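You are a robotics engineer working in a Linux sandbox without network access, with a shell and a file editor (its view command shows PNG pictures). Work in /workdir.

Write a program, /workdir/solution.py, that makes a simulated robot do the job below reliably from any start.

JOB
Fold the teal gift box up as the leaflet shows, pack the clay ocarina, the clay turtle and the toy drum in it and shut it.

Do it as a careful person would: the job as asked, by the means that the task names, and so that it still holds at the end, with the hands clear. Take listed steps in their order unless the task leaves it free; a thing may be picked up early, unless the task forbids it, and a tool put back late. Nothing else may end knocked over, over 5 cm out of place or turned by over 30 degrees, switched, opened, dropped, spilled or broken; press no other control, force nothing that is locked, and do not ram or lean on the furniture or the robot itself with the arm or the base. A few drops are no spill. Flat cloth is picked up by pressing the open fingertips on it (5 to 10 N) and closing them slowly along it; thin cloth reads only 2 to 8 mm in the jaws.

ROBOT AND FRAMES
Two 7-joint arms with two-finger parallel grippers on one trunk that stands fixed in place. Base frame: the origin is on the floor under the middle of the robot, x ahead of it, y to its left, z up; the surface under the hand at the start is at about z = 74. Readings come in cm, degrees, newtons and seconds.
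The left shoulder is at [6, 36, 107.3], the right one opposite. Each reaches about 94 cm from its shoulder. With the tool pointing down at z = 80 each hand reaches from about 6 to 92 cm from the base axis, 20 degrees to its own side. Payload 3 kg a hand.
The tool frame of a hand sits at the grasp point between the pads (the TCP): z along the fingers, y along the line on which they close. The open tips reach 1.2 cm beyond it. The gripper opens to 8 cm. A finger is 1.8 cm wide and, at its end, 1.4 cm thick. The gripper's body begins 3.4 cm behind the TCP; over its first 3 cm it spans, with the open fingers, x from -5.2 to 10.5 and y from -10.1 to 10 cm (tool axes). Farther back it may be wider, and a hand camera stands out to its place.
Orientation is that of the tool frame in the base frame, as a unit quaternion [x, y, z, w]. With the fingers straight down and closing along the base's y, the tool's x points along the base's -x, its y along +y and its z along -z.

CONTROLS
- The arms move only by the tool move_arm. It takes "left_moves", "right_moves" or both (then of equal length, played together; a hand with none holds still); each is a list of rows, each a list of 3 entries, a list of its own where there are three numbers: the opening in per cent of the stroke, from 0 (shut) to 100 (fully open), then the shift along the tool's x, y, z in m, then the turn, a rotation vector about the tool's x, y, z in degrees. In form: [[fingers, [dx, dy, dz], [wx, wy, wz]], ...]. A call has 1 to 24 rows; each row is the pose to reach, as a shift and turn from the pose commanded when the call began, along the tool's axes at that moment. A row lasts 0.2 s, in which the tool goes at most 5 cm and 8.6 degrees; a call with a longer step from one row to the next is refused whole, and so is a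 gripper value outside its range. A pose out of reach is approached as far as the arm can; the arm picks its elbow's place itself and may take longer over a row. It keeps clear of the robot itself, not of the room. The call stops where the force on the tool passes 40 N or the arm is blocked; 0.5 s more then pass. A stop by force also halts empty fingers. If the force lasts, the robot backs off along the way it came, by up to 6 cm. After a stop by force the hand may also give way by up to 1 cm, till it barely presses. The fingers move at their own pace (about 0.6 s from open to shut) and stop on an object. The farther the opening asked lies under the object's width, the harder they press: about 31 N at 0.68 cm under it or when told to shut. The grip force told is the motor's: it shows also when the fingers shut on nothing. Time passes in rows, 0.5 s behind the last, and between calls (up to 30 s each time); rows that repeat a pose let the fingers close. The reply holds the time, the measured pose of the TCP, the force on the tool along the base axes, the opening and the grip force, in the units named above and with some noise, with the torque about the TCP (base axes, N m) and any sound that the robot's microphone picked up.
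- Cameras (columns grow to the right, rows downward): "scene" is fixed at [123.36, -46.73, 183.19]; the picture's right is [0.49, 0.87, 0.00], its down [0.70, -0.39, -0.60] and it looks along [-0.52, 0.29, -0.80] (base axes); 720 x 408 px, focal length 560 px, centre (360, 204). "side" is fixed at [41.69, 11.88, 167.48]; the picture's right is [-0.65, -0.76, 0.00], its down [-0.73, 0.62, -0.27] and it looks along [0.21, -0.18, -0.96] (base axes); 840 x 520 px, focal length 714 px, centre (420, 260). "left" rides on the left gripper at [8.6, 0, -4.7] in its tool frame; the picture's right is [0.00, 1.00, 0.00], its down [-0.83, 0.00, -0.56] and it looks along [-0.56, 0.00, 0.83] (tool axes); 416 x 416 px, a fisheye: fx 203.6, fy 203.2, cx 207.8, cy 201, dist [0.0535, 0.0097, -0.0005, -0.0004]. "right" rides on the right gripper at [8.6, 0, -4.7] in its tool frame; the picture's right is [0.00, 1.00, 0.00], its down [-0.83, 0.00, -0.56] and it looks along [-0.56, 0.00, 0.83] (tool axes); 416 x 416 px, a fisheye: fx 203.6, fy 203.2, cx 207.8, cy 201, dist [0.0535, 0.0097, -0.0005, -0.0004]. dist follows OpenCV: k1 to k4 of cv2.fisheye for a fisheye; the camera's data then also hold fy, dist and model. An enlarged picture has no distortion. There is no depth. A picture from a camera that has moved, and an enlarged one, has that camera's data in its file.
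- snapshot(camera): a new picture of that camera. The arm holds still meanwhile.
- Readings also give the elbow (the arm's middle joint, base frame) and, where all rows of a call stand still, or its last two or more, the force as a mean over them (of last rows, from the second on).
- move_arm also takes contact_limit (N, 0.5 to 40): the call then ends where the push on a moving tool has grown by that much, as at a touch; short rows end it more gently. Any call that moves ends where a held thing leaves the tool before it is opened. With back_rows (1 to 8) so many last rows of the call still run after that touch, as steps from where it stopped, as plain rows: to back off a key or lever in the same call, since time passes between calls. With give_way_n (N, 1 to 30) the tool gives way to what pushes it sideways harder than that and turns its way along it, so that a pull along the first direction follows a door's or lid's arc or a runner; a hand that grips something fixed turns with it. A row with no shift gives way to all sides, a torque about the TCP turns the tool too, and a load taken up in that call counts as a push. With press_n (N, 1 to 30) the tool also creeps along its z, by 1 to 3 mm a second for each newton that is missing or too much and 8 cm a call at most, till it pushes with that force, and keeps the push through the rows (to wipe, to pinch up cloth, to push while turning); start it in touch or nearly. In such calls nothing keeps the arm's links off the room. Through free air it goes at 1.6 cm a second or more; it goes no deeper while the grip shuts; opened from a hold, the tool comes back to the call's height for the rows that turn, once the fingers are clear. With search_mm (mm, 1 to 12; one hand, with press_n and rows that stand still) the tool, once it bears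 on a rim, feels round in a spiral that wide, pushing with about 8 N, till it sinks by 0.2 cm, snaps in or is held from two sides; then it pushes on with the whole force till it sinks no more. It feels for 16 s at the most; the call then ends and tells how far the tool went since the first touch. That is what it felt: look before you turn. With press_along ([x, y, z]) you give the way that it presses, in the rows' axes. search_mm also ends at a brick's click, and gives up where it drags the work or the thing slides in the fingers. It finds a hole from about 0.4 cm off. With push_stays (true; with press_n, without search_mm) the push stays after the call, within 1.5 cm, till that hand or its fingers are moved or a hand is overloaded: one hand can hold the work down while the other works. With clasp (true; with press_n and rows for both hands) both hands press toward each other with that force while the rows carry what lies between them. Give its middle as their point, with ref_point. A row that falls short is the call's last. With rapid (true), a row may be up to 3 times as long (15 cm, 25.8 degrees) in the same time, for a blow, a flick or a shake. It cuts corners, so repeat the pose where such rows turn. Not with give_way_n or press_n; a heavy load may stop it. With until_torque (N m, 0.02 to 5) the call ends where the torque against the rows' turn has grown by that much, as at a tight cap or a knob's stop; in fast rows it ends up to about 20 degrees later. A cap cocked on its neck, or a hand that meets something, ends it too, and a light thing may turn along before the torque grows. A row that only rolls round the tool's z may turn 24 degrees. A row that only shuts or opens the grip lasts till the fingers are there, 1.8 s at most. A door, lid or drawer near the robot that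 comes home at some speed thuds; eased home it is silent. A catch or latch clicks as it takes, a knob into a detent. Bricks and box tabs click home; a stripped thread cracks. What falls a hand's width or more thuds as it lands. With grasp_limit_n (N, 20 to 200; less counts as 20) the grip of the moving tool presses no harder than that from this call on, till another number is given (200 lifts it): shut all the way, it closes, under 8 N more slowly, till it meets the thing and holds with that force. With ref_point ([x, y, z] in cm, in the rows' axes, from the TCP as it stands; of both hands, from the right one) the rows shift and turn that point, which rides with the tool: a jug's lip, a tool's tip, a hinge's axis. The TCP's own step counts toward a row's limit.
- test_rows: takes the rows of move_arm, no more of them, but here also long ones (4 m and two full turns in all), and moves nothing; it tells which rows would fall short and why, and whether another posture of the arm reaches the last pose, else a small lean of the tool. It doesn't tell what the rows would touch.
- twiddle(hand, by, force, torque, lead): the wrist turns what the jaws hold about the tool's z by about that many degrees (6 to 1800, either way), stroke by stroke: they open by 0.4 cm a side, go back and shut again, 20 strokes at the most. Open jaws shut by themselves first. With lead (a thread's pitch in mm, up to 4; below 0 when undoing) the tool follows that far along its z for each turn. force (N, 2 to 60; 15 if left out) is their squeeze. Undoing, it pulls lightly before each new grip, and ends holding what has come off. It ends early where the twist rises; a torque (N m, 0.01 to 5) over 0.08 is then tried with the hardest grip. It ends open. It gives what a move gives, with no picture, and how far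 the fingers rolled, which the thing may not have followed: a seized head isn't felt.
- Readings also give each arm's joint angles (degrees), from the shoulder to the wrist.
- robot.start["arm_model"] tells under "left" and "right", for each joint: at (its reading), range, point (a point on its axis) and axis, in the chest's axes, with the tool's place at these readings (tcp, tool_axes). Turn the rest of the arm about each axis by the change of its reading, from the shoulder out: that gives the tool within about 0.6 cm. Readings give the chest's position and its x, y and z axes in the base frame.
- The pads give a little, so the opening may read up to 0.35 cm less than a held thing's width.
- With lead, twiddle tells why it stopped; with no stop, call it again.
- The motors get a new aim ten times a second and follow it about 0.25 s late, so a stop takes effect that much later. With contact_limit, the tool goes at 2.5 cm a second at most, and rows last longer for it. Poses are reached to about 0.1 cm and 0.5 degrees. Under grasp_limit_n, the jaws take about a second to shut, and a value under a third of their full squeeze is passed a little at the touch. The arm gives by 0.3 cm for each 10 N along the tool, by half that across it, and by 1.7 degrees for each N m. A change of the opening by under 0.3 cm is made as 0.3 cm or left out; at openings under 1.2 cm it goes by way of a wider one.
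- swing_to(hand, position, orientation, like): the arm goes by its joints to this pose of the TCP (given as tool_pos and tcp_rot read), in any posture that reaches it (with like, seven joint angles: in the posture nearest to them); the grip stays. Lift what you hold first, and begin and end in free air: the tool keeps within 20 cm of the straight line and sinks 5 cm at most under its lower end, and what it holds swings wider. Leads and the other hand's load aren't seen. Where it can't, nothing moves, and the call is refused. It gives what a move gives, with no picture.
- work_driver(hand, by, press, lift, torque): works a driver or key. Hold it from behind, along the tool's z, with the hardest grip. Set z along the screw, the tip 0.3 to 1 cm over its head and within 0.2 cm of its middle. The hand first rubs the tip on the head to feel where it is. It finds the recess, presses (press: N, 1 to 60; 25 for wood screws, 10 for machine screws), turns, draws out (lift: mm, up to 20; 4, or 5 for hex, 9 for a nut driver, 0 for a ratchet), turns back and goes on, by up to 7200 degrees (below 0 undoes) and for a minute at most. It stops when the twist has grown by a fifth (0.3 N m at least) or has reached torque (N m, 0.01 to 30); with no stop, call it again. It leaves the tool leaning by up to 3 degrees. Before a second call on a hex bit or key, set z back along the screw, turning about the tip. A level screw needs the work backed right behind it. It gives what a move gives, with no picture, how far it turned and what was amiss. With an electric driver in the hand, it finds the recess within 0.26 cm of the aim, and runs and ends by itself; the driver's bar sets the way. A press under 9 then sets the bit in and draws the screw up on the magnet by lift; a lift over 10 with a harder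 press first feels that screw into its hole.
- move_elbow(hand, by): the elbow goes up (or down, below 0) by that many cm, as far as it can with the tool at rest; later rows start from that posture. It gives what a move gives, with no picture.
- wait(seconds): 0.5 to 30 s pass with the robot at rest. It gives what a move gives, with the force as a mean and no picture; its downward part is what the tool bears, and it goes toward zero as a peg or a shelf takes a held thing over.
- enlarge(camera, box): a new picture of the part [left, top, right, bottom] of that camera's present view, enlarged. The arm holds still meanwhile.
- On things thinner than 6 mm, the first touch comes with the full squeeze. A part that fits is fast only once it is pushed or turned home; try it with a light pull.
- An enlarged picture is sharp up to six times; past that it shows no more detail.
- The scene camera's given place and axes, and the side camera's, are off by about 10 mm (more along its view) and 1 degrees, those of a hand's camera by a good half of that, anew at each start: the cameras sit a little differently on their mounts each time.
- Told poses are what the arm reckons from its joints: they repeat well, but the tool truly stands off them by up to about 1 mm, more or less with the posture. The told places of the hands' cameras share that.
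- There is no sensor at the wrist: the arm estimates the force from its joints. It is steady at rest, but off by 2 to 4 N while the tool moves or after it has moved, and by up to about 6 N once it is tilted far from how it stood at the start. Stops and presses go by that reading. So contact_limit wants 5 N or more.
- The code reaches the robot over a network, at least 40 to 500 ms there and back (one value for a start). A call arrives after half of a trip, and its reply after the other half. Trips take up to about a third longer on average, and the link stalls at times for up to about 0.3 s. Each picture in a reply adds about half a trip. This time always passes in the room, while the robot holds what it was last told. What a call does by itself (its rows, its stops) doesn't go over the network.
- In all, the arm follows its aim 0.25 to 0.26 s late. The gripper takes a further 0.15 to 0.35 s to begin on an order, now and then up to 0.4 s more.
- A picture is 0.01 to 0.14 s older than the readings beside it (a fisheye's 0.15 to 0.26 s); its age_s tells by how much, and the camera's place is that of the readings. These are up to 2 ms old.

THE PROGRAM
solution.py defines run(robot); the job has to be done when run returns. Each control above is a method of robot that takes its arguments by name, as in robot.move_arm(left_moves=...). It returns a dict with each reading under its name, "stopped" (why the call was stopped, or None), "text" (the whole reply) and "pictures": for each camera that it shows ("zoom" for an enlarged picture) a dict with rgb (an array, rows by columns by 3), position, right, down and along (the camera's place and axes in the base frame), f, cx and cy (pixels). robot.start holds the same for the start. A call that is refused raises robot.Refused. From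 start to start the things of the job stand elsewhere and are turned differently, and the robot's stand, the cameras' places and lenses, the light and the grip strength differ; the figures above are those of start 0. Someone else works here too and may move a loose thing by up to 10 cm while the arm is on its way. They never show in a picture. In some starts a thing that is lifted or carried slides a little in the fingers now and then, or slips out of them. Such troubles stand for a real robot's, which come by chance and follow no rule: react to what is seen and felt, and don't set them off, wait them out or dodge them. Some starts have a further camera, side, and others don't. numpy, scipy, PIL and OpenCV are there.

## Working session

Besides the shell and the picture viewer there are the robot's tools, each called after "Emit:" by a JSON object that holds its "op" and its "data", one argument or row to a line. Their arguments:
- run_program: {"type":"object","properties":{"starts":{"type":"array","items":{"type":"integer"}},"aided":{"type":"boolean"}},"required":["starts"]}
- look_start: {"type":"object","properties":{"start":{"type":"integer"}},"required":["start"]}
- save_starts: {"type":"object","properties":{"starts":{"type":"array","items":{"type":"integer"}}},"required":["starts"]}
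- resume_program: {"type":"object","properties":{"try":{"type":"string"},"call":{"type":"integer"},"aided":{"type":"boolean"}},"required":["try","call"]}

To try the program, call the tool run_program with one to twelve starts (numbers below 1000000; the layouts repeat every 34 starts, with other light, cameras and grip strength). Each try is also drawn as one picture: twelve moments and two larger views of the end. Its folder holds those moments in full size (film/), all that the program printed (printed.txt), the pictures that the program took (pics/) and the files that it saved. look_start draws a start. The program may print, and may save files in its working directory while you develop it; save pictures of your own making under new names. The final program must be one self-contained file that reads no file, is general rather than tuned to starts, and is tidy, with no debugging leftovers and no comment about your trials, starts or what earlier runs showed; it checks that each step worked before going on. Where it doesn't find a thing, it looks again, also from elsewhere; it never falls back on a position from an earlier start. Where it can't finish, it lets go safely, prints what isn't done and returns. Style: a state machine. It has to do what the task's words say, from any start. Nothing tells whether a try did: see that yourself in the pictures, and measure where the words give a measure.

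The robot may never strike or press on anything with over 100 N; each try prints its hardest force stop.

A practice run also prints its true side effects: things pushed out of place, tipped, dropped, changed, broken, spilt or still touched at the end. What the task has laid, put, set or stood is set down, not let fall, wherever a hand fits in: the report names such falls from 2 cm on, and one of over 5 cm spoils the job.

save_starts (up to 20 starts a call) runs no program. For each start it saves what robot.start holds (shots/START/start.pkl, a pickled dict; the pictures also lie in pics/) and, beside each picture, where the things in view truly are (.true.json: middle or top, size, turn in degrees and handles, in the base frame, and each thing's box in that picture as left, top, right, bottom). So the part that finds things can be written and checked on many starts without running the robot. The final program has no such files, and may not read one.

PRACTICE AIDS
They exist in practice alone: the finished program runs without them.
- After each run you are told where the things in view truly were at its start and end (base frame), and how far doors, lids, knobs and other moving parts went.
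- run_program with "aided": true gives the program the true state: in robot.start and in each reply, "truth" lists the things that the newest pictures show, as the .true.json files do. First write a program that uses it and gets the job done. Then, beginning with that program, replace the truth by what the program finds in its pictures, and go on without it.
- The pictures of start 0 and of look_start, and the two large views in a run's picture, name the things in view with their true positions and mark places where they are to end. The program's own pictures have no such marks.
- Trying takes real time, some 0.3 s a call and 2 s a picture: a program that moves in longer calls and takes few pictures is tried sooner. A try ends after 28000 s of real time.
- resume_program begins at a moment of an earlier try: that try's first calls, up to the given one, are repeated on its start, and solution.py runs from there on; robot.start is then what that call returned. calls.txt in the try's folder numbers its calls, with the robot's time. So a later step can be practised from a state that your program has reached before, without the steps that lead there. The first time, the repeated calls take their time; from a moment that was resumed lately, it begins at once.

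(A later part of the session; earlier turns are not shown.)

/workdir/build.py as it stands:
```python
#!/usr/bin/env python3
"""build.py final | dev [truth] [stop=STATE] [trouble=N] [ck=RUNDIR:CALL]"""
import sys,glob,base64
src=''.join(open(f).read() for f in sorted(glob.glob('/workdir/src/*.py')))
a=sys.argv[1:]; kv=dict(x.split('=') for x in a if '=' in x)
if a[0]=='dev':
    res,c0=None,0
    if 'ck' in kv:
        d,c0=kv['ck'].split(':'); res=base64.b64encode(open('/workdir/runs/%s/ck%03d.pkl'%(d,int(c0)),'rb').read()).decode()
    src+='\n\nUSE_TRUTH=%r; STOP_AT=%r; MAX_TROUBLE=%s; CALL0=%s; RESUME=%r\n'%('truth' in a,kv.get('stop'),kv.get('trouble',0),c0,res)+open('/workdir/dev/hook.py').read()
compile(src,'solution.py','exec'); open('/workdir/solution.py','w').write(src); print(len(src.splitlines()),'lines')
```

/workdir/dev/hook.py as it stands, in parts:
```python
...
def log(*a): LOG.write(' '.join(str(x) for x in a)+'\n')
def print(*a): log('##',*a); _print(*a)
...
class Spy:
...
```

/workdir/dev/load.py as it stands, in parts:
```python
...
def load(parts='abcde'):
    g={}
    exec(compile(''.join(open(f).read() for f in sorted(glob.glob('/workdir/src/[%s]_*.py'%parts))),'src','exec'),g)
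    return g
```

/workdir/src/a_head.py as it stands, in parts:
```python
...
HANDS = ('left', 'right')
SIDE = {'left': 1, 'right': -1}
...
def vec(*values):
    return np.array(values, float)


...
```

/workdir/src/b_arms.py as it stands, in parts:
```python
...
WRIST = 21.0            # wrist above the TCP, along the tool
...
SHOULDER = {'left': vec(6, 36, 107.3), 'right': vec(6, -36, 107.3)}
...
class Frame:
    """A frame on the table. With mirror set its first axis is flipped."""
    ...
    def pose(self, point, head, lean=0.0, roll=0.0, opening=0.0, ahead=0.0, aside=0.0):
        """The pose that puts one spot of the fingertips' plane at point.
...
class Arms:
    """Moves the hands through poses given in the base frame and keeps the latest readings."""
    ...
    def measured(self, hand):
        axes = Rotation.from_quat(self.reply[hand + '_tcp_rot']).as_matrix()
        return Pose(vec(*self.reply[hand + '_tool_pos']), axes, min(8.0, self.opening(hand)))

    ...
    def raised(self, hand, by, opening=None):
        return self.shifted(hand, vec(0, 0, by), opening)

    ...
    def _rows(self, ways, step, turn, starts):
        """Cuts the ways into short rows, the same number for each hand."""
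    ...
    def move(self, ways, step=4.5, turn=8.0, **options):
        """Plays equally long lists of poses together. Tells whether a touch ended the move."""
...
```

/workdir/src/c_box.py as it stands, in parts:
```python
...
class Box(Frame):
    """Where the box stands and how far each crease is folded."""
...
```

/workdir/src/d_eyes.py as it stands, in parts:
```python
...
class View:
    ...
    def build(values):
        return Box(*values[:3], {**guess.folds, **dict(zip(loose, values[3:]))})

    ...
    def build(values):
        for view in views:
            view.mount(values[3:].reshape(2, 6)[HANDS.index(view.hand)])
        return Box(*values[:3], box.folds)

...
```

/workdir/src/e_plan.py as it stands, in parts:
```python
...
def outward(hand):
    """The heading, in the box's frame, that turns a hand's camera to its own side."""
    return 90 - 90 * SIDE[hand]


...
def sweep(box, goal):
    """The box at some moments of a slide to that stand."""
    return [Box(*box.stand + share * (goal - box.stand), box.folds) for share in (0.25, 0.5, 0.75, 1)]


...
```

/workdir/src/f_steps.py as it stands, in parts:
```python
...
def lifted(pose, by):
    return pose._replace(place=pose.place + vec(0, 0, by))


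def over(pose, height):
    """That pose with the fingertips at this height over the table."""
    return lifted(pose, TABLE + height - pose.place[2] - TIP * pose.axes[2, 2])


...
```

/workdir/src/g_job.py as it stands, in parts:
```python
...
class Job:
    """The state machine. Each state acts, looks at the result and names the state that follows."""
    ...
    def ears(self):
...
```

```bash
cd /workdir && sed -n '140,175p' runs/037_start2/log.txt | grep -v TOYS | cut -c1-260; echo; awk '/STATE lid parts call 228/,0' runs/037_start26/log.txt | grep -v TOYS | cut -c1-250; sed -n '/STATE sides call 30/,/STATE sides call 56/p' runs/037_start26/log.txt | sed -n '13,24p' | cut -c1-200
```

```text
  132 t264 front_wall/raise_front  R(-0.04 -11.07 14.01|0 -1 -0|8.0) fw=40 lfe=85 wt=9 iw=34
  133 t265 views_from/rise  L(2.50 16.60 15.25|-1 -2 -0|5.0) R(-0.00 -11.06 16.02|1 0 -1|8.0) box -0.1 0.3 t0 rfe=84
  134 t268 views_of_box/views_from  L(14.94 8.96 28.02|-0 -1 -1|7.8) R(-14.97 8.94 28.05|0 -1 -2|8.0) box -0.1 0.3 t0 
LOOK 136 (52.1 -0.8 89.7) mis 0.037 cpu 0.3 err -0.09 0.12 -0.3 ls=78/76 rs=82/80 fw=39/40 wt=8/9 iw=36/34
STATE front wall call 136 t268
STATE inner wall call 136 t268
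  137 t274 inner_wall/lock_front  L(7.89 3.98 3.27|-2 0 -0|5.0) 
  138 t276 take_wall/grip  L(7.70 3.96 3.34|-2 -0 2|0.3) ls=88
  139 t279 inner_wall/lock_front  R(-2.98 -18.12 7.22|-0 -1 1|4.6) 
  140 t284 inner_wall/lock_front  R(-3.00 -7.92 7.34|-0 -4 1|4.6) rfe=89 fw=87 lfe=89 wt=16 iw=56
  141 t287 inner_wall/lock_front*  R(-2.96 -7.12 5.61|2 -1 6|4.6) wt=19 iw=86 stopped in row 12 (right hand): the force on the tool passed its limit at 44 N (the readings are from after th
## Trouble with inner wall: stopped in row 12 (right hand): the force on the tool passed its limit at 44 N (the readings are from after the stop); the commanded pose is now the measured one
  142 t289 let_go/let_go  L(7.67 3.94 11.79|-2 -0 -0|1.3) iw=88 left hand out of reach, approached as far as the arm can: row 7 (row 7: the arm would meet the other arm; shor
## While letting go: the left hand fell short of its pose
  143 t292 let_go/let_go  R(-3.01 -7.09 15.75|0 -1 -1|5.6) box 0.1 3.7 t0 rfe=84 fw=49 lfe=85 wt=10 iw=47
  144 t293 views_from/rise  L(7.72 3.85 16.00|-2 0 1|1.3) box 0.1 3.7 t0 
  145 t296 views_of_box/views_from  L(14.92 11.44 27.94|-3 1 1|8.0) R(-15.02 11.47 27.73|0 -1 -0|8.0) box 0.1 3.7 t0 
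LOOK 147 (48.4 -0.6 86.1) mis 0.047 cpu 2.0 err -0.10 0.04 0.1 ls=87/85 rs=83/81 fw=49/49 wt=28/10 iw=31/47
STATE inner wall call 147 t296
  148 t303 inner_wall/lock_front  L(7.83 4.11 3.28|-2 -1 0|5.0) 
  149 t305 take_wall/grip  L(7.79 4.10 3.26|-3 -2 -0|0.3) ls=88
  150 t308 inner_wall/lock_front  R(-2.94 -18.14 7.39|1 -0 2|4.6) 
  151 t313 inner_wall/lock_front  R(-2.97 -7.94 7.30|0 -2 2|4.6) rfe=89 fw=86 lfe=89 wt=13 iw=61
  152 t316 inner_wall/lock_front*  R(-2.90 -7.06 5.19|2 1 6|4.6) fw=89 wt=19 iw=95 stopped in row 12 (right hand): the force on the tool passed its limit at 46 N (the readings are from after th
## Trouble with inner wall: stopped in row 12 (right hand): the force on the tool passed its limit at 46 N (the readings are from after the stop); the commanded pose is now the measured one
  153 t318 let_go/let_go  L(7.80 4.07 11.84|-2 -1 -0|1.3)  left hand out of reach, approached as far as the arm can: row 7 (row 7: the arm would meet the other arm; shor
## While letting go: the left hand fell short of its pose
  154 t321 let_go/let_go  R(-2.99 -6.96 15.98|1 -0 0|5.6) box 0.1 2.1 t0 rfe=84 fw=51 lfe=85 wt=10 iw=53
  155 t322 views_from/rise  L(7.90 3.98 15.95|-1 -1 -2|1.3) box 0.1 2.1 t0 
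  156 t326 views_of_box/views_from  L(14.93 11.44 28.10|-2 0 -0|8.0) R(-15.04 11.50 27.65|1 -1 1|7.8) box 0.1 2.1 t0 
LOOK 158 (46.6 -0.2 83.7) mis 0.057 cpu 0.3 err -0.21 0.19 0.7 ls=89/85 rs=82/81 fw=44/51 wt=2/10 iw=135/53
STOPPED
END t326 rbe=84 rs=81 bw=-0 rw=0 l=0 rfe=84 lbe=84 fw=51 f=0 lw=1 ls=85 lfe=85 wt=10 iw=53

STATE lid parts call 228 t480
  229 t486 fold_lid_parts/hold_lid  R(-4.50 16.90 1.43|1 -0 1|4.0) box -0.1 0.7 t24 
  230 t486 hold_lid/hold  R(-4.47 16.93 1.37|2 -1 -1|4.0) box -0.1 0.7 t24 l=7
  231 t488 hold/touch*  R(-4.45 16.85 0.50|0 0 1|4.0) box -0.0 0.9 t28 bw=27 l=2
  232 t490 hold/press  R(-4.46 16.86 0.36|-4 5 25|4.0) box -0.0 0.9 t28 
  233 t492 fold_lid_parts/bend_flap  L(4.49 32.33 15.87|1 -0 1|0.0) box -0.0 0.9 t28 
  234 t494 bend_flap/push_over  L(4.50 30.59 0.18|2 4 3|0.0) box -0.1 0.9 t28 
  235 t499 bend_flap/push_over  L(4.47 26.14 2.83|-0 4 -1|0.0) box -0.1 0.9 t28 f=106
  236 t501 bend_flap/push_over  L(4.51 29.15 1.77|1 1 1|0.0) box -0.1 0.9 t28 f=54
  237 t502 bend_flap/push_over  L(4.47 29.13 7.73|-0 -0 -0|0.0) box -0.1 0.9 t28 
  238 t504 fold_lid_parts/hold_lid  L(4.48 26.52 10.22|-1 1 0|2.0) box -0.1 0.9 t28  left hand out of reach, approached as far as the arm can: row 2 (row 2: the arm would meet the other arm; shor
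## Trouble with lid parts: the left hand fell short of its pose
  239 t506 let_go/let_go  L(4.50 26.56 10.33|-1 1 0|3.0) box -0.1 0.9 t28  left hand out of reach, approached as far as the arm can: row 3 (row 3: the arm would meet the other arm; shor
## While letting go: the left hand fell short of its pose
  240 t507 let_go/let_go*  R(-4.39 16.78 0.46|1 -0 0|4.2) box -0.0 0.6 t28  stopped in row 1 (right hand): the force on the tool passed its limit at 50 N (the readings are from after the
## While letting go: stopped in row 1 (right hand): the force on the tool passed its limit at 50 N (the readings are from after the stop); the commanded pose is now the measured one
  241 t509 views_from/rise  L(4.45 26.53 15.99|-0 -1 0|3.0) R(-4.52 16.85 15.91|1 -1 -0|5.0) box -0.0 -0.3 t0 l=6
  242 t511 views_of_box/views_from  L(15.07 8.00 28.01|-1 1 0|8.0) R(-15.04 7.98 28.05|2 0 -2|8.0) box -0.0 -0.3 t0 
LOOK 244 (62.9 -3.5 89.6) mis 0.030 cpu 0.3 err -0.07 -0.03 -0.4 bw=25/25 l=6/6 f=54/52 lw=2/1 rw=0/0
STATE lid parts call 244 t511
  245 t516 fold_lid_parts/hold_lid  L(4.49 18.94 1.47|1 -1 1|4.0) box -0.1 0.7 t24 
  246 t517 hold_lid/hold  L(4.51 19.00 1.28|2 -0 1|4.0) box -0.1 0.7 t25 
  247 t518 hold/touch*  L(4.51 19.01 0.42|1 -1 2|4.0) box -0.1 1.0 t29 
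  248 t520 hold/press  L(4.50 19.00 0.37|5 5 23|4.0) box -0.1 1.0 t29 
  249 t521 lid_parts/fold_lid_parts  R(-15.04 8.37 28.08|1 0 0|8.0) box -0.1 1.0 t29 
  250 t524 fold_lid_parts/lift_edge  R(-13.65 20.22 1.49|2 1 1|0.0) box -0.1 1.0 t29 
  251 t526 lift_edge/touch  R(-13.44 20.16 0.15|1 2 2|0.0) box -0.1 1.0 t29 
  252 t528 lift_edge/touch*  R(-12.87 20.21 0.15|-0 0 0|0.0) box -0.1 1.0 t29 
  253 t529 fold_lid_parts/lift_edge  R(-12.83 20.20 0.12|-7 4 4|0.0) box -0.1 1.0 t29 
  254 t533 fold_lid_parts/lift_edge  R(-11.52 20.20 2.78|-7 1 1|0.0) box -0.1 1.0 t29 rw=44
  255 t534 fold_lid_parts/lift_edge  R(-13.86 20.16 1.95|1 -1 -0|0.0) box -0.1 1.0 t29 rw=18
  256 t538 fold_lid_parts/push_over  R(-12.14 20.24 0.38|1 2 0|0.0) box -0.1 1.0 t29 
  257 t543 fold_lid_parts/push_over  R(-6.94 20.19 2.76|-3 -0 2|0.0) box -0.1 1.0 t29 rw=117
  258 t546 fold_lid_parts/push_over  R(-5.42 20.14 1.13|-2 -2 4|0.0) box -0.1 1.0 t29 rw=160
  259 t548 push_over/press  R(-5.24 20.14 0.59|2 -0 11|0.0) box -0.1 1.0 t29 rw=172
  260 t550 fold_lid_parts/push_over  R(-9.69 20.25 2.58|1 0 1|0.0) box -0.1 1.0 t29 rw=91
  261 t552 fold_lid_parts/push_over  R(-9.64 20.27 8.60|3 -0 -0|0.0) box -0.1 1.0 t29 
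  262 t553 fold_lid_parts/hold_lid  R(-4.85 19.04 17.26|1 -0 -2|4.0) box -0.1 1.0 t29  right hand out of reach, approached as far as the arm can: row 3 (row 3: the arm would meet the other arm; sho
## Trouble with lid parts: the right hand fell short of its pose
  263 t554 let_go/let_go*  L(4.56 18.93 0.41|1 -0 3|4.3) box -0.1 1.1 t28  stopped in row 1 (left hand): the force on the tool passed its limit at 58 N (the readings are from after the 
## While letting go: stopped in row 1 (left hand): the force on the tool passed its limit at 58 N (the readings are from after the stop); the commanded pose is now the measured one
  264 t556 views_from/rise  L(4.62 18.94 16.09|-0 -0 0|5.0) l=5
  265 t558 views_of_box/views_from  L(14.97 8.34 27.94|0 0 1|8.0) R(-15.03 8.32 28.00|0 0 -1|8.0) 
LOOK 267 (62.6 -3.5 89.7) mis 0.036 cpu 0.3 err -0.11 -0.09 -0.3 bw=20/24 l=9/5 f=52/52 lw=5/1 rw=59/91
STATE lid parts call 267 t558
  268 t563 fold_lid_parts/hold_lid  R(-4.41 18.92 1.48|1 -1 1|4.0) box -0.1 0.5 t22 
  269 t564 hold_lid/hold  R(-4.43 18.94 1.19|1 -0 0|4.0) box -0.1 0.6 t24 
  270 t565 hold/touch*  R(-4.42 18.90 0.44|1 -1 2|4.0) box -0.1 0.8 t28 
  271 t566 hold/press  R(-4.42 18.89 0.39|-2 3 24|4.0) box -0.1 0.8 t28 
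  272 t567 lid_parts/fold_lid_parts  L(14.95 8.11 27.94|-0 -0 1|8.0) box -0.1 0.8 t28 
  273 t571 fold_lid_parts/lift_edge  L(13.60 20.28 1.48|1 -1 1|0.0) box -0.1 0.8 t28 
  274 t573 lift_edge/touch  L(13.40 20.27 0.01|1 -0 0|0.0) box -0.1 0.8 t28 
  275 t575 lift_edge/touch*  L(12.67 20.22 0.02|2 -1 0|0.0) box -0.1 0.8 t28 
  276 t576 fold_lid_parts/lift_edge  L(12.65 20.23 -0.01|6 -0 1|0.0) box -0.1 0.8 t28 
  277 t580 fold_lid_parts/lift_edge  L(11.35 20.22 2.75|6 1 1|0.0) box -0.1 0.8 t28 lw=45
  278 t581 fold_lid_parts/lift_edge  L(13.58 20.21 1.97|0 0 1|0.0) box -0.1 0.8 t28 lw=18
  279 t585 fold_lid_parts/push_over  L(12.03 20.19 0.32|1 0 0|0.0) box -0.0 0.8 t28 
  280 t590 fold_lid_parts/push_over  L(6.79 20.24 2.76|4 -0 2|0.0) box -0.0 0.8 t28 lw=115
  281 t593 fold_lid_parts/push_over  L(5.18 20.23 1.19|3 -0 4|0.0) box -0.0 0.8 t28 lw=159
  282 t594 push_over/press  L(5.13 20.20 0.56|1 3 10|0.0) box -0.0 0.8 t28 lw=171
  283 t597 fold_lid_parts/push_over  L(9.44 20.23 2.58|0 -0 1|0.0) box -0.0 0.8 t28 lw=90
  284 t598 fold_lid_parts/push_over  L(9.52 20.25 8.51|1 -1 1|0.0) box -0.0 0.8 t28 
  285 t600 lid_parts/fold_lid_parts  L(18.02 14.00 15.95|1 -1 -0|0.0) box -0.0 0.8 t28 
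  286 t604 fold_lid_parts/release_lid  R(-4.36 11.77 13.20|1 -2 -1|4.0) box 0.2 -0.4 t0 
  287 t605 views_from/rise  R(-4.42 11.74 16.01|2 -2 -1|4.0) box 0.2 -0.4 t0 
  288 t608 views_of_box/views_from  L(15.20 8.52 27.94|1 1 0|8.0) R(-14.96 8.52 28.02|1 1 0|8.0) box 0.2 -0.4 t0 
LOOK 290 (62.9 -3.2 91.0) mis 0.036 cpu 0.3 err -0.07 -0.06 0.0 bw=22/22 l=6/6 f=53/52 lw=93/90 rw=91/91
STATE lid parts call 290 t608
STATE pack call 290 t608
  291 t611 pick_up/stand_aside  R(-32.48 15.57 34.96|1 1 -0|8.0) 
  292 t616 pack/pick_up  L(18.89 -23.55 8.47|1 -0 1|7.4) 
  294 t618 pack/pick_up*  L(16.73 -25.92 3.63|1 0 0|7.4)  the left forearm leant on something, up to 15 N stopped in row 3 (left hand): the arm was blocked (forearm on something outside); the commanded pose is now th
## Trouble with pack: stopped in row 3 (left hand): the arm was blocked (forearm on something outside); the commanded pose is now the measured one
  295 t621 let_go/let_go  L(16.68 -25.90 15.96|2 -0 0|8.0) 
  296 t626 views_of_box/views_from  L(15.10 8.58 28.14|-0 -1 1|8.0) R(-14.95 8.54 28.03|-0 1 1|8.0) 
LOOK 298 (62.9 -3.2 91.0) mis 0.033 cpu 0.2 err -0.07 -0.10 -0.0 bw=22/22 l=6/6 f=53/52 lw=93/90 rw=92/91
STOPPED
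END t626 lw=90 rbe=81 lbe=84 rs=89 rw=91 bw=22 l=6 rfe=90 ls=89 f=52 lfe=90 fw=90 wt=81 iw=98
  42 t82 sides/start_side  L(16.03 -0.03 11.99|0 1 -0|0.0) R(-3.55 -0.04 11.92|0 -0 0|2.1) 
  43 t84 start_side/hold  R(-3.56 0.06 1.00|-0 -0 1|2.1) 
  44 t85 hold/touch*  R(-3.54 -0.04 0.42|-0 1 1|2.1) 
  45 t87 hold/press  R(-3.54 -0.06 0.39|-3 5 17|2.1) 
  46 t88 start_side/lift_edge  L(15.11 0.03 1.45|0 -0 0|0.0) 
  47 t90 lift_edge/touch  L(14.87 0.06 0.09|1 0 0|0.0) 
  48 t93 lift_edge/touch*  L(13.91 0.09 0.02|1 -1 1|0.0) 
  49 t94 start_side/lift_edge  L(13.88 0.06 0.02|5 2 2|0.0) 
  50 t98 start_side/lift_edge  L(11.85 -0.09 3.62|0 -0 -0|0.0) ls=3
  51 t99 start_side/lift_edge  L(14.92 0.07 1.99|-0 0 1|0.0) 
  52 t101 sides/start_side  L(14.88 0.02 12.00|-0 1 0|0.0) R(-3.50 0.05 11.20|0 1 0|2.1) 
  53 t102 views_from/rise  L(14.97 -0.02 16.03|0 -1 -0|0.0) R(-3.59 -0.03 15.92|-1 0 0|2.1) 
```

View /workdir/runs/037_start26/film.png

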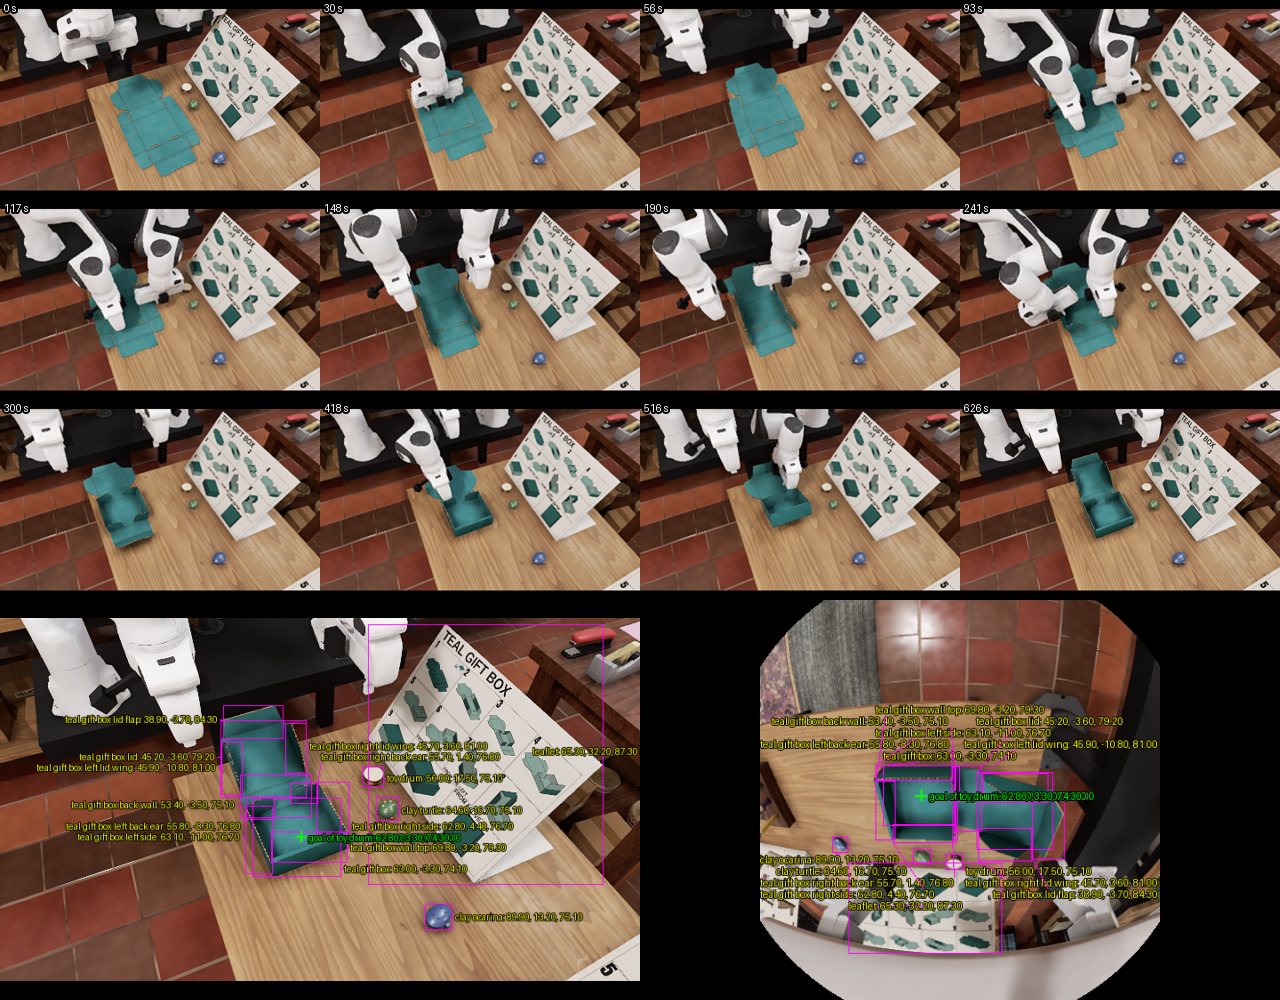

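```bash
cd /workdir
python3 - <<'EOF'
import re
s=open('build.py').read()
s=s.replace("compile(src,","if 'x' in kv: src+='\\n'+open('/workdir/'+kv['x']).read()\ncompile(src,")
open('build.py','w').write(s)
EOF
cat > dev/x1.py <<'EOF'
def run(robot):
    arms=Arms(robot); pickle.dump(robot.start['arm_model'],open('model.pkl','wb'))
    def test(ways):
        rows=arms._rows(ways,40,70,arms.aim); moves={}
        for hand,poses in rows.items():
            place,axes,_=arms.aim[hand]
            moves[hand+'_moves']=[[float(np.clip(p.opening*12.5,0,100)),((p.place-place)@axes/100).tolist(),np.degrees(Rotation.from_matrix(axes.T@p.axes).as_rotvec()).tolist()] for p in poses]
        return robot.test_rows(**moves),len(poses)
    data=[]
    def note(tag):
        r=arms.reply; data.append((tag,{h:(arms.measured(h),r[h+'_joint angles'],r[h+'_elbow']) for h in HANDS}))
        log(tag,*[(h,r[h+'_joint angles'],r[h+'_elbow']) for h in HANDS])
    box=Box(55,-13.4,95.5)
    up=lambda p: lifted(p,30)
    look={h:box.pose((15*SIDE[h],6,32),outward(h),opening=8) for h in HANDS}
    arms.move({h:[p] for h,p in look.items()}); note('look')
    hold=box.pose((-3.5,0,0.45),180,8,0,2); work=box.pose((16,0,12),90)
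    r,n=test({'right':[over(hold,14),hold,hold,hold],'left':[work,work,box.pose((16,0,1),90),box.pose((5,0,1),90)]})
    log(n,{k:v for k,v in r.items() if k!='pictures'})
    for name,l,rr in [('a',work,hold),('b',box.pose((6,0,2),0,10),box.pose((-6,0,2),180,10)),('c',box.pose((2.5,16.5,0.6),90,6,-6),box.pose((0,-17,2),180)),
        ('d',Frame(0,0).pose((88,13,0),180,32),box.pose((-25,0,10),180)),('e',Frame(0,0).pose((88,13,0),0,-32),box.pose((-25,0,10),180)),('f',look['left'],look['right'])]:
        try: arms.move({'left':[up(l)],'right':[up(rr)]})
        except Exception as e: log('EXC',e,arms.reply['text'][-400:])
        note(name)
        if name=='a':
            for by in (-8,8):
                r=robot.move_elbow(hand='right',by=by); arms.reply=r; note('elbow %d'%by); log(r['text'][-300:])
    pickle.dump(data,open('data.pkl','wb'))
EOF
./build.py dev x=dev/x1.py
```

```text
1515 lines
```

Emit:
{"op": "run_program", "data": {
  "starts": [13],
  "aided": true
}}

```text
start 13: the program crashed; ended at 26 s after 10 calls; force stops 0; side effects: none; picture: runs/038_start13/film.png
truly, at the start (base frame, cm): teal gift box middle [59.4, -13.5, 74.1], turned 119.0 degrees; clay ocarina middle [81.0, 2.2, 75.1], turned -158.0 degrees; teal gift box inside top [59.2, -13.5, 74.3], turned 119.0 degrees; clay turtle middle [57.2, 5.9, 75.1], turned -14.0 degrees; toy drum middle [41.5, 2.3, 75.1], turned -47.0 degrees; teal gift box back wall middle [50.9, -18.2, 74.1], turned to -0.0 degrees (shut 90.0, open 0.0); teal gift box left back ear middle [55.8, -27.1, 74.1], turned to 0.0 degrees (shut 90.0, open 0.0); leaflet middle [54.8, 28.2, 87.3], turned -3.0 degrees; teal gift box lid middle [42.8, -22.6, 74.1], turned to -0.0 degrees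 (shut 90.0, open 0.0); teal gift box left lid wing middle [46.9, -30.7, 74.1], turned to 0.0 degrees (shut 90.0, open 0.0); teal gift box left side middle [64.3, -22.4, 74.1], turned to -0.0 degrees (shut 90.0, open 0.0); teal gift box right back ear middle [46.0, -9.2, 74.1], turned to 0.0 degrees (shut 90.0, open 0.0); teal gift box right lid wing middle [38.1, -14.7, 74.1], turned to 0.0 degrees (shut 90.0, open 0.0); teal gift box right side middle [54.5, -4.5, 74.1], turned to -0.0 degrees (shut 90.0, open 0.0); teal gift box lid flap middle [35.1, -26.8, 74.1], turned to 0.0 degrees (shut 90.0, open 0.0); teal gift box front wall middle [67.9, -8.8, 74.1], turned to -0.0 degrees (shut 90.0, open 0.0)
truly, at the end (base frame, cm): teal gift box middle [59.4, -13.5, 74.1], turned 119.0 degrees; clay ocarina middle [81.0, 2.2, 75.1], turned -158.0 degrees; teal gift box inside top [59.2, -13.5, 74.3], turned 119.0 degrees; clay turtle middle [57.2, 5.9, 75.1], turned -14.0 degrees; toy drum middle [41.5, 2.3, 75.1], turned -47.0 degrees
truly, parts that move: teal gift box back wall turns from 90 (shut) to 0 (open) degrees: -0 at the start, -0 to -0 on the way, -0 at the end; teal gift box left back ear turns from 90 (shut) to 0 (open) degrees: 0 at the start, 0 to 0 on the way, 0 at the end; teal gift box lid turns from 90 (shut) to 0 (open) degrees: -0 at the start, -0 to -0 on the way, -0 at the end; teal gift box left lid wing turns from 90 (shut) to 0 (open) degrees: 0 at the start, 0 to 0 on the way, 0 at the end; teal gift box left side turns from 90 (shut) to 0 (open) degrees: -0 at the start, -0 to -0 on the way, -0 at the end; teal gift box right back ear turns from 90 (shut) to 0 (open) degrees: 0 at the start, 0 to 0 on the way, 0 at the end; teal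 gift box right lid wing turns from 90 (shut) to 0 (open) degrees: 0 at the start, 0 to 0 on the way, 0 at the end; teal gift box right side turns from 90 (shut) to 0 (open) degrees: -0 at the start, -0 to -0 on the way, -0 at the end
Traceback (most recent call last):
  File "solution.py", line 1515, in run
    pickle.dump(data,open('data.pkl','wb'))
    ~~~~~~~~~~~^^^^^^^^^^^^^^^^^^^^^^^^^^^^
_pickle.PicklingError: Can't pickle <class '<run_path>.Pose'>: import of module '<run_path>' failed
```

```bash
cd /workdir && cut -c1-1500 runs/038_start13/log.txt; python3 -c "
import pickle;m=pickle.load(open('runs/038_start13/model.pkl','rb'));print(m)" | cut -c1-2500
```

```text
look ('left', [29.7, -0.5, 10.4, 119.0, 0.1, 61.6, -44.5], [12.11, 30.81, 139.0]) ('right', [17.0, -17.0, -7.6, 136.8, -2.4, 60.0, -84.6], [5.0, -37.49, 139.89])
5 {'stopped': None, 'text': 'left hand would fall short: row 5 (row 5: the arm would meet the other arm; short by 3.7 cm and 0.0 degrees; another posture of the arm reaches the last pose)', 'left hand would fall short': 'row 5 (row 5: the arm would meet the other arm; short by 3.7 cm and 0.0 degrees; another posture of the arm reaches the last pose)', 'truth': [{'name': 'teal gift box', 'centre': [59.4, -13.5, 74.1], 'size': [15.3, 14.3, 0.3], 'yaw': 119.0, 'tilt': 0, 'foot_top_z': [74.0, 74.3]}, {'name': 'clay ocarina', 'centre': [81.0, 2.2, 75.1], 'size': [5.1, 4.5, 2.2], 'yaw': -158.0, 'tilt': 0, 'foot_top_z': [74.0, 76.2]}, {'name': 'teal gift box inside', 'top': [59.2, -13.5, 74.3], 'size': [12.6, 10.6], 'yaw': 119.0}, {'name': 'clay turtle', 'centre': [57.2, 5.9, 75.1], 'size': [5.6, 4.0, 2.2], 'yaw': -14.0, 'tilt': 0, 'foot_top_z': [74.0, 76.2]}, {'name': 'toy drum', 'centre': [41.5, 2.3, 75.1], 'size': [4.2, 4.2, 2.2], 'yaw': -47.0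, 'tilt': 0, 'foot_top_z': [74.0, 76.2]}, {'name': 'teal gift box left lid wing', 'centre': [46.9, -30.7, 74.1], 'handles': [[46.6, -32.7, 74.1]], 'moves': 'turns', 'axis': [-0.88, -0.48, 0.0], 'pivot': [46.3, -28.9, 74.1], 'now': 0.0, 'shut_open': [90.0, 0.0]}, {'name': 'teal gift box left back ear', 'centre': [55.8, -27.1, 74.1], 'handles': [[53.4, -27.2, 74.1]], 'moves': 'turns', 'axis': [-0.48, 0.88, 0.0], 'pivot': [58.4, -25.8, 74.1], 'now': 0.0, 'shut_open': [90.0, 0.0]}, {'name': 'teal gift box right side', 'centre': [54.5, -4.5, 74.1
a ('left', [27.1, 3.3, 8.3, 99.5, -0.3, 77.2, 41.1], [14.31, 30.41, 138.39]) ('right', [22.5, -3.4, -3.5, 125.3, 8.8, 56.3, -81.2], [12.09, -34.0, 139.3])
elbow -8 ('left', [27.1, 3.2, 8.3, 99.6, -0.3, 77.1, 40.9], [14.31, 30.41, 138.39]) ('right', [110.5, -42.5, -80.2, 123.1, -38.6, 66.5, -47.2], [20.69, -52.19, 131.5])
ht_torque: [-0.39, -0.01, 0.04]
right_opening: 1.98
right_grasp_force: 0.1
right_joint angles: [110.5, -42.5, -80.2, 123.1, -38.6, 66.5, -47.2]
right_elbow: [20.69, -52.19, 131.5]
chest position: [0.02, -0.0, 107.3]
chest axes: [[1.0, 0.0001, -0.0001], [-0.0001, 1.0, 0.0001], [0.0001, -0.0001, 1.0]]
elbow 8 ('left', [27.1, 3.2, 8.3, 99.6, -0.3, 77.2, 40.9], [14.31, 30.41, 138.39]) ('right', [88.6, -9.2, -67.8, 125.4, -1.3, 55.9, -73.9], [13.62, -38.21, 139.01])
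ce: [1.1, 1.1, 1.4]
right_torque: [-0.31, 0.12, -0.01]
right_opening: 1.98
right_grasp_force: 0.0
right_joint angles: [88.6, -9.2, -67.8, 125.4, -1.3, 55.9, -73.9]
right_elbow: [13.62, -38.21, 139.01]
chest position: [0.01, 0.02, 107.3]
chest axes: [[1.0, 0.0, 0.0], [0.0, 1.0, 0.0], [0.0, 0.0, 1.0]]
b ('left', [24.9, 14.2, 16.7, 102.6, 3.4, 56.6, -45.4], [19.01, 27.39, 136.0]) ('right', [85.6, -13.6, -67.1, 125.0, -3.4, 58.3, -74.9], [13.19, -40.9, 138.8])
EXC the left hand fell short of its pose , -0.15]
right_opening: 0.0
right_grasp_force: 32.2
right_joint angles: [119.9, -55.5, -81.7, 112.2, -49.8, 78.6, -43.3]
right_elbow: [25.71, -53.91, 126.19]
left joints allow a turn about the tool's z of: [190.0, -140.0]
right joints allow a turn about the tool's z of: [190.0, -170.0]
chest position: [0.0, -0.01, 107.3]
chest axes: [[1.0, 0.0, 0.0001], [0.0, 1.0, 0.0002], [-0.0001, -0.0002, 1.0]]
c ('left', [28.4, 10.7, 15.9, 107.7, 2.0, 53.7, -23.4], [16.91, 27.49, 136.89]) ('right', [119.9, -55.5, -81.7, 112.2, -49.8, 78.6, -43.3], [25.71, -53.91, 126.19])
d ('left', [23.0, 43.6, -9.3, 68.4, -4.7, 38.0, 20.9], [32.0, 26.39, 124.6]) ('right', [70.7, -73.9, -58.0, 132.9, -49.2, 97.1, -62.7], [3.01, -65.81, 120.21])
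e ('left', [11.9, 63.5, 7.5, 26.7, 1.1, 74.6, -26.5], [37.0, 28.38, 114.12]) ('right', [70.7, -73.9, -58.0, 132.8, -49.1, 97.2, -62.8], [3.02, -65.79, 120.3])
f ('left', [25.8, 6.9, 16.6, 64.5, -2.2, 108.7, -42.7], [15.5, 28.79, 137.71]) ('right', [76.0, -58.3, -36.0, 106.6, -28.0, 116.8, -56.7], [5.0, -59.79, 129.59])
{'left': {'at': [21.6, -5.76, 4.99, 129.36, 0.64, 56.37, 26.25], 'range': [[-164.0, 164.0], [-99.0, 99.0], [-164.0, 164.0], [6.0, 174.0], [-164.0, 164.0], [-33.0, 179.0], [-209.0, 119.0]], 'point': [[6.0, 36.0, 0.0], [6.0, 36.0, 0.0], [3.05, 37.17, 31.44], [10.39, 33.49, 32.26], [43.13, 17.26, 17.87], [43.13, 17.26, 17.87], [51.03, 13.37, 7.17]], 'axis': [[0.0, 0.0, -1.0], [0.3681, 0.9298, 0.0], [0.0933, -0.0369, -0.995], [0.4472, 0.8944, 0.0087], [-0.747, 0.3681, 0.5537], [0.4417, 0.8972, -0.0005], [0.0001, 0.0005, 1.0]], 'slides': [False, False, False, False, False, False, False], 'tcp': [51.03, 13.36, -2.83], 'tool_axes': [[-1.0, -0.0007, 0.0001], [-0.0007, 1.0, -0.0005], [-0.0001, -0.0005, -1.0]]}, 'right': {'at': [12.29, -6.34, 5.42, 137.64, 0.8, 48.67, 17.19], 'range': [[-164.0, 164.0], [-99.0, 99.0], [-164.0, 164.0], [6.0, 174.0], [-164.0, 164.0], [-33.0, 179.0], [-209.0, 119.0]], 'point': [[6.0, -36.0, 0.0], [6.0, -36.0, 0.0], [2.59, -36.74, 31.41], [10.4, -34.24, 32.31], [43.12, -24.02, 13.15], [43.12, -24.02, 13.15], [51.53, -21.43, 2.45]], 'axis': [[0.0, 0.0, 1.0], [-0.2129, 0.9771, 0.0], [-0.1079, -0.0235, 0.9939], [-0.3037, 0.9527, -0.0104], [0.7176, 0.2215, -0.6603], [-0.2949, 0.9555, 0.0001], [0.0, 0.0001, -1.0]], 'slides': [False, False, False, False, False, False, False], 'tcp': [51.53, -21.42, -7.55], 'tool_axes': [[-1.0, 0.0006, 0.0], [0.0006, 1.0, 0.0001], [0.0, 0.0001, -1.0]]}}
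```

View /workdir/runs/037_start13/film.png

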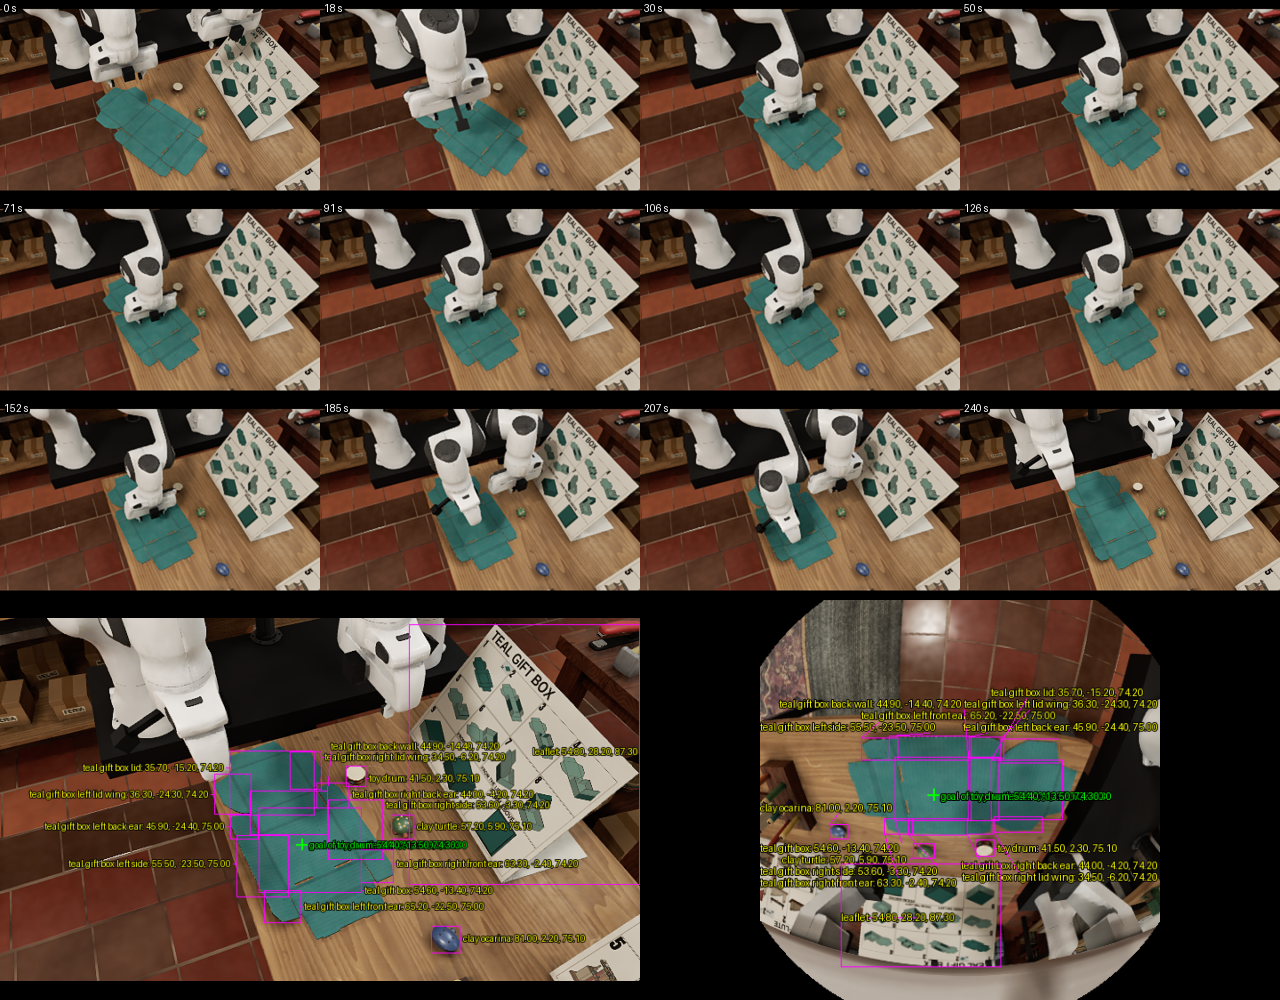

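```bash
cd /workdir && sed -n '88,92p' runs/037_start13/calls.txt | cut -c1-300; ls runs/037_start13/pics | head -5; cat runs/037_start13/pics/$(ls runs/037_start13/pics | grep json | tail -1) | head -c 600
```

```text
88 178.7 s move_arm
89 180.3 s move_arm
90 181.6 s move_arm
91 185.4 s move_arm
92 186.8 s move_arm
000_left.json
000_left.png
000_right.json
000_right.png
000_scene.json
{"position": [51.3, -37.47, 107.98], "right": [-0.9954, -0.095, 0.0019], "down": [-0.0771, 0.819, 0.5686], "along": [-0.0556, 0.5658, -0.8227], "f": 183.3, "cx": 207.4, "cy": 207.8, "age_s": 0.183}
```

```bash
cd /workdir && cat > dev/x2.py <<'EOF'
def swing(arms,hand):
    pose=arms.measured(hand); line=pose.place-WRIST*pose.axes[:,2]-SHOULDER[hand]; line/=np.linalg.norm(line)
    left=np.cross((0,0,1),line); arm=vec(*arms.reply[hand+'_elbow'])-SHOULDER[hand]
    return np.degrees(np.arctan2(SIDE[hand]*arm@left,arm@np.cross(line,left)))
def run(robot):
    spy=Spy(robot); job=Job(spy); spy.job=job; arms=job.arms
    def true():
        b=spy.T['teal gift box']; return Box(*b['centre'][:2],b['yaw'])
    job.box=box=true()
    def note(tag): log(tag,'t%.0f'%arms.reply['time_s'],*[(h,round(swing(arms,h)),arms.reply[h+'_joint angles']) for h in HANDS])
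    note('start')
    arms.move({h:[box.pose((15*SIDE[h],6,28),outward(h),opening=8)] for h in HANDS}); note('look')
    for h in HANDS:
        for by in (10,-1.5,10,-1.5,-2,10,-0.7):
            try: arms.reply=robot.move_elbow(hand=h,by=by); note('%s %s'%(h,by))
            except Exception as e: log('EXC',h,by,e)
    for mode,force,step,delta in [('press',8,0.8,(-4,0,-25)),('pos',8,0.8,(0,0,15)),('pos',8,0.3,(0,0,-15)),('pos',14,0.8,(5,0,0)),('press',14,0.8,(-5,0,0)),('press',14,1.6,(5,0,0))]:
        job.box=box=true(); goal=box.stand+delta
        ways={h:[b.pose((10.2*SIDE[h],0,0.45),outward(h),8,0,6) for b in (box,*sweep(box,goal))] for h in HANDS}
        arms.move({h:[over(ways[h][0],10),lifted(ways[h][0],0.8)] for h in HANDS}); note('down')
        arms.move({h:[lifted(ways[h][0],0.2)]*8 for h in HANDS},press_n=force)
        sunk={h:arms.aim[h].place[2]-ways[h][0].place[2] for h in HANDS}; log(sunk)
        if mode=='press': arms.move({h:[lifted(p,sunk[h]) for p in ways[h][1:]] for h in HANDS},step=step,turn=step*3,press_n=force)
        else: arms.move({h:[lifted(p,sunk[h]) for p in ways[h][1:]] for h in HANDS},step=step,turn=step*3)
        arms.move({h:[arms.raised(h,3)] for h in HANDS},step=1)
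        log('RESULT',mode,force,step,delta,true().stand-box.stand); note('after')
EOF
./build.py dev x=dev/x2.py
```

```text
1513 lines
```

Emit:
{"op": "run_program", "data": {
  "starts": [13],
  "aided": true
}}

```text
start 13: the program ran to its end; ended at 72 s after 39 calls; force stops 2, the hardest at 55 N; side effects: none; picture: runs/039_start13/film.png
truly, at the start (base frame, cm): teal gift box middle [59.4, -13.5, 74.1], turned 119.0 degrees; clay ocarina middle [81.0, 2.2, 75.1], turned -158.0 degrees; teal gift box inside top [59.2, -13.5, 74.3], turned 119.0 degrees; clay turtle middle [57.2, 5.9, 75.1], turned -14.0 degrees; toy drum middle [41.5, 2.3, 75.1], turned -47.0 degrees; teal gift box back wall middle [50.9, -18.2, 74.1], turned to -0.0 degrees (shut 90.0, open 0.0); teal gift box left back ear middle [55.8, -27.1, 74.1], turned to 0.0 degrees (shut 90.0, open 0.0); leaflet middle [54.8, 28.2, 87.3], turned -3.0 degrees; teal gift box lid middle [42.8, -22.6, 74.1], turned to -0.0 degrees (shut 90.0, open 0.0); teal gift box left lid wing middle [46.9, -30.7, 74.1], turned to 0.0 degrees (shut 90.0, open 0.0); teal gift box left side middle [64.3, -22.4, 74.1], turned to -0.0 degrees (shut 90.0, open 0.0); teal gift box right back ear middle [46.0, -9.2, 74.1], turned to 0.0 degrees (shut 90.0, open 0.0); teal gift box right lid wing middle [38.1, -14.7, 74.1], turned to 0.0 degrees (shut 90.0, open 0.0); teal gift box right side middle [54.5, -4.5, 74.1], turned to -0.0 degrees (shut 90.0, open 0.0); teal gift box lid flap middle [35.1, -26.8, 74.1], turned to 0.0 degrees (shut 90.0, open 0.0); teal gift box front wall middle [67.9, -8.8, 74.1], turned to -0.0 degrees (shut 90.0, open 0.0)
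truly, at the end (base frame, cm): teal gift box middle [60.5, -14.0, 74.2], turned 97.0 degrees; clay ocarina middle [81.0, 2.2, 75.1], turned -158.0 degrees; teal gift box inside top [60.4, -14.0, 74.3], turned 97.0 degrees; clay turtle middle [57.2, 5.9, 75.1], turned -14.0 degrees; toy drum middle [41.5, 2.3, 75.1], turned -47.0 degrees; teal gift box right side middle [59.3, -3.9, 74.2], turned to -0.0 degrees (shut 90.0, open 0.0); teal gift box left side middle [61.8, -24.1, 74.2], turned to -0.0 degrees (shut 90.0, open 0.0); teal gift box right front ear middle [68.9, -2.7, 74.2], turned to 0.3 degrees (shut 90.0, open 0.0); teal gift box left front ear middle [71.5, -22.9, 74.2], turned to 0.1 degrees (shut 90.0, open 0.0); teal gift box right back ear middle [49.7, -5.1, 74.2], turned to 0.5 degrees (shut 90.0, open 0.0); teal gift box left back ear middle [52.2, -25.3, 74.2], turned to 0.5 degrees (shut 90.0, open 0.0); teal gift box front wall middle [70.2, -12.8, 74.2], turned to 0.0 degrees (shut 90.0, open 0.0); teal gift box back wall middle [50.9, -15.2, 74.2], turned to -0.0 degrees (shut 90.0, open 0.0); teal gift box wall top middle [73.0, -12.4, 74.2], turned to -0.0 degrees (shut 90.0, open 0.0); teal gift box inner wall middle [75.9, -12.1, 74.2], turned to -0.0 degrees (shut 90.0, open 0.0); teal gift box right lid wing middle [40.3, -7.4, 74.2], turned to 0.0 degrees (shut 90.0, open 0.0)
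truly, parts that move: teal gift box back wall turns from 90 (shut) to 0 (open) degrees: -0 at the start, -0 to -0 on the way, -0 at the end; teal gift box left back ear turns from 90 (shut) to 0 (open) degrees: 0 at the start, 0 to 0.5 on the way, 0.5 at the end; teal gift box lid turns from 90 (shut) to 0 (open) degrees: -0 at the start, -0 to -0 on the way, -0 at the end; teal gift box left lid wing turns from 90 (shut) to 0 (open) degrees: 0 at the start, 0 to 0 on the way, 0 at the end; teal gift box left side turns from 90 (shut) to 0 (open) degrees: -0 at the start, -0 to -0 on the way, -0 at the end; teal gift box right back ear turns from 90 (shut) to 0 (open) degrees: 0 at the start, 0 to 0.5 on the way, 0.5 at the end; teal gift box right lid wing turns from 90 (shut) to 0 (open) degrees: 0 at the start, 0 to 0 on the way, 0 at the end; teal gift box right side turns from 90 (shut) to 0 (open) degrees: -0 at the start, -0 to -0 on the way, -0 at the end
```

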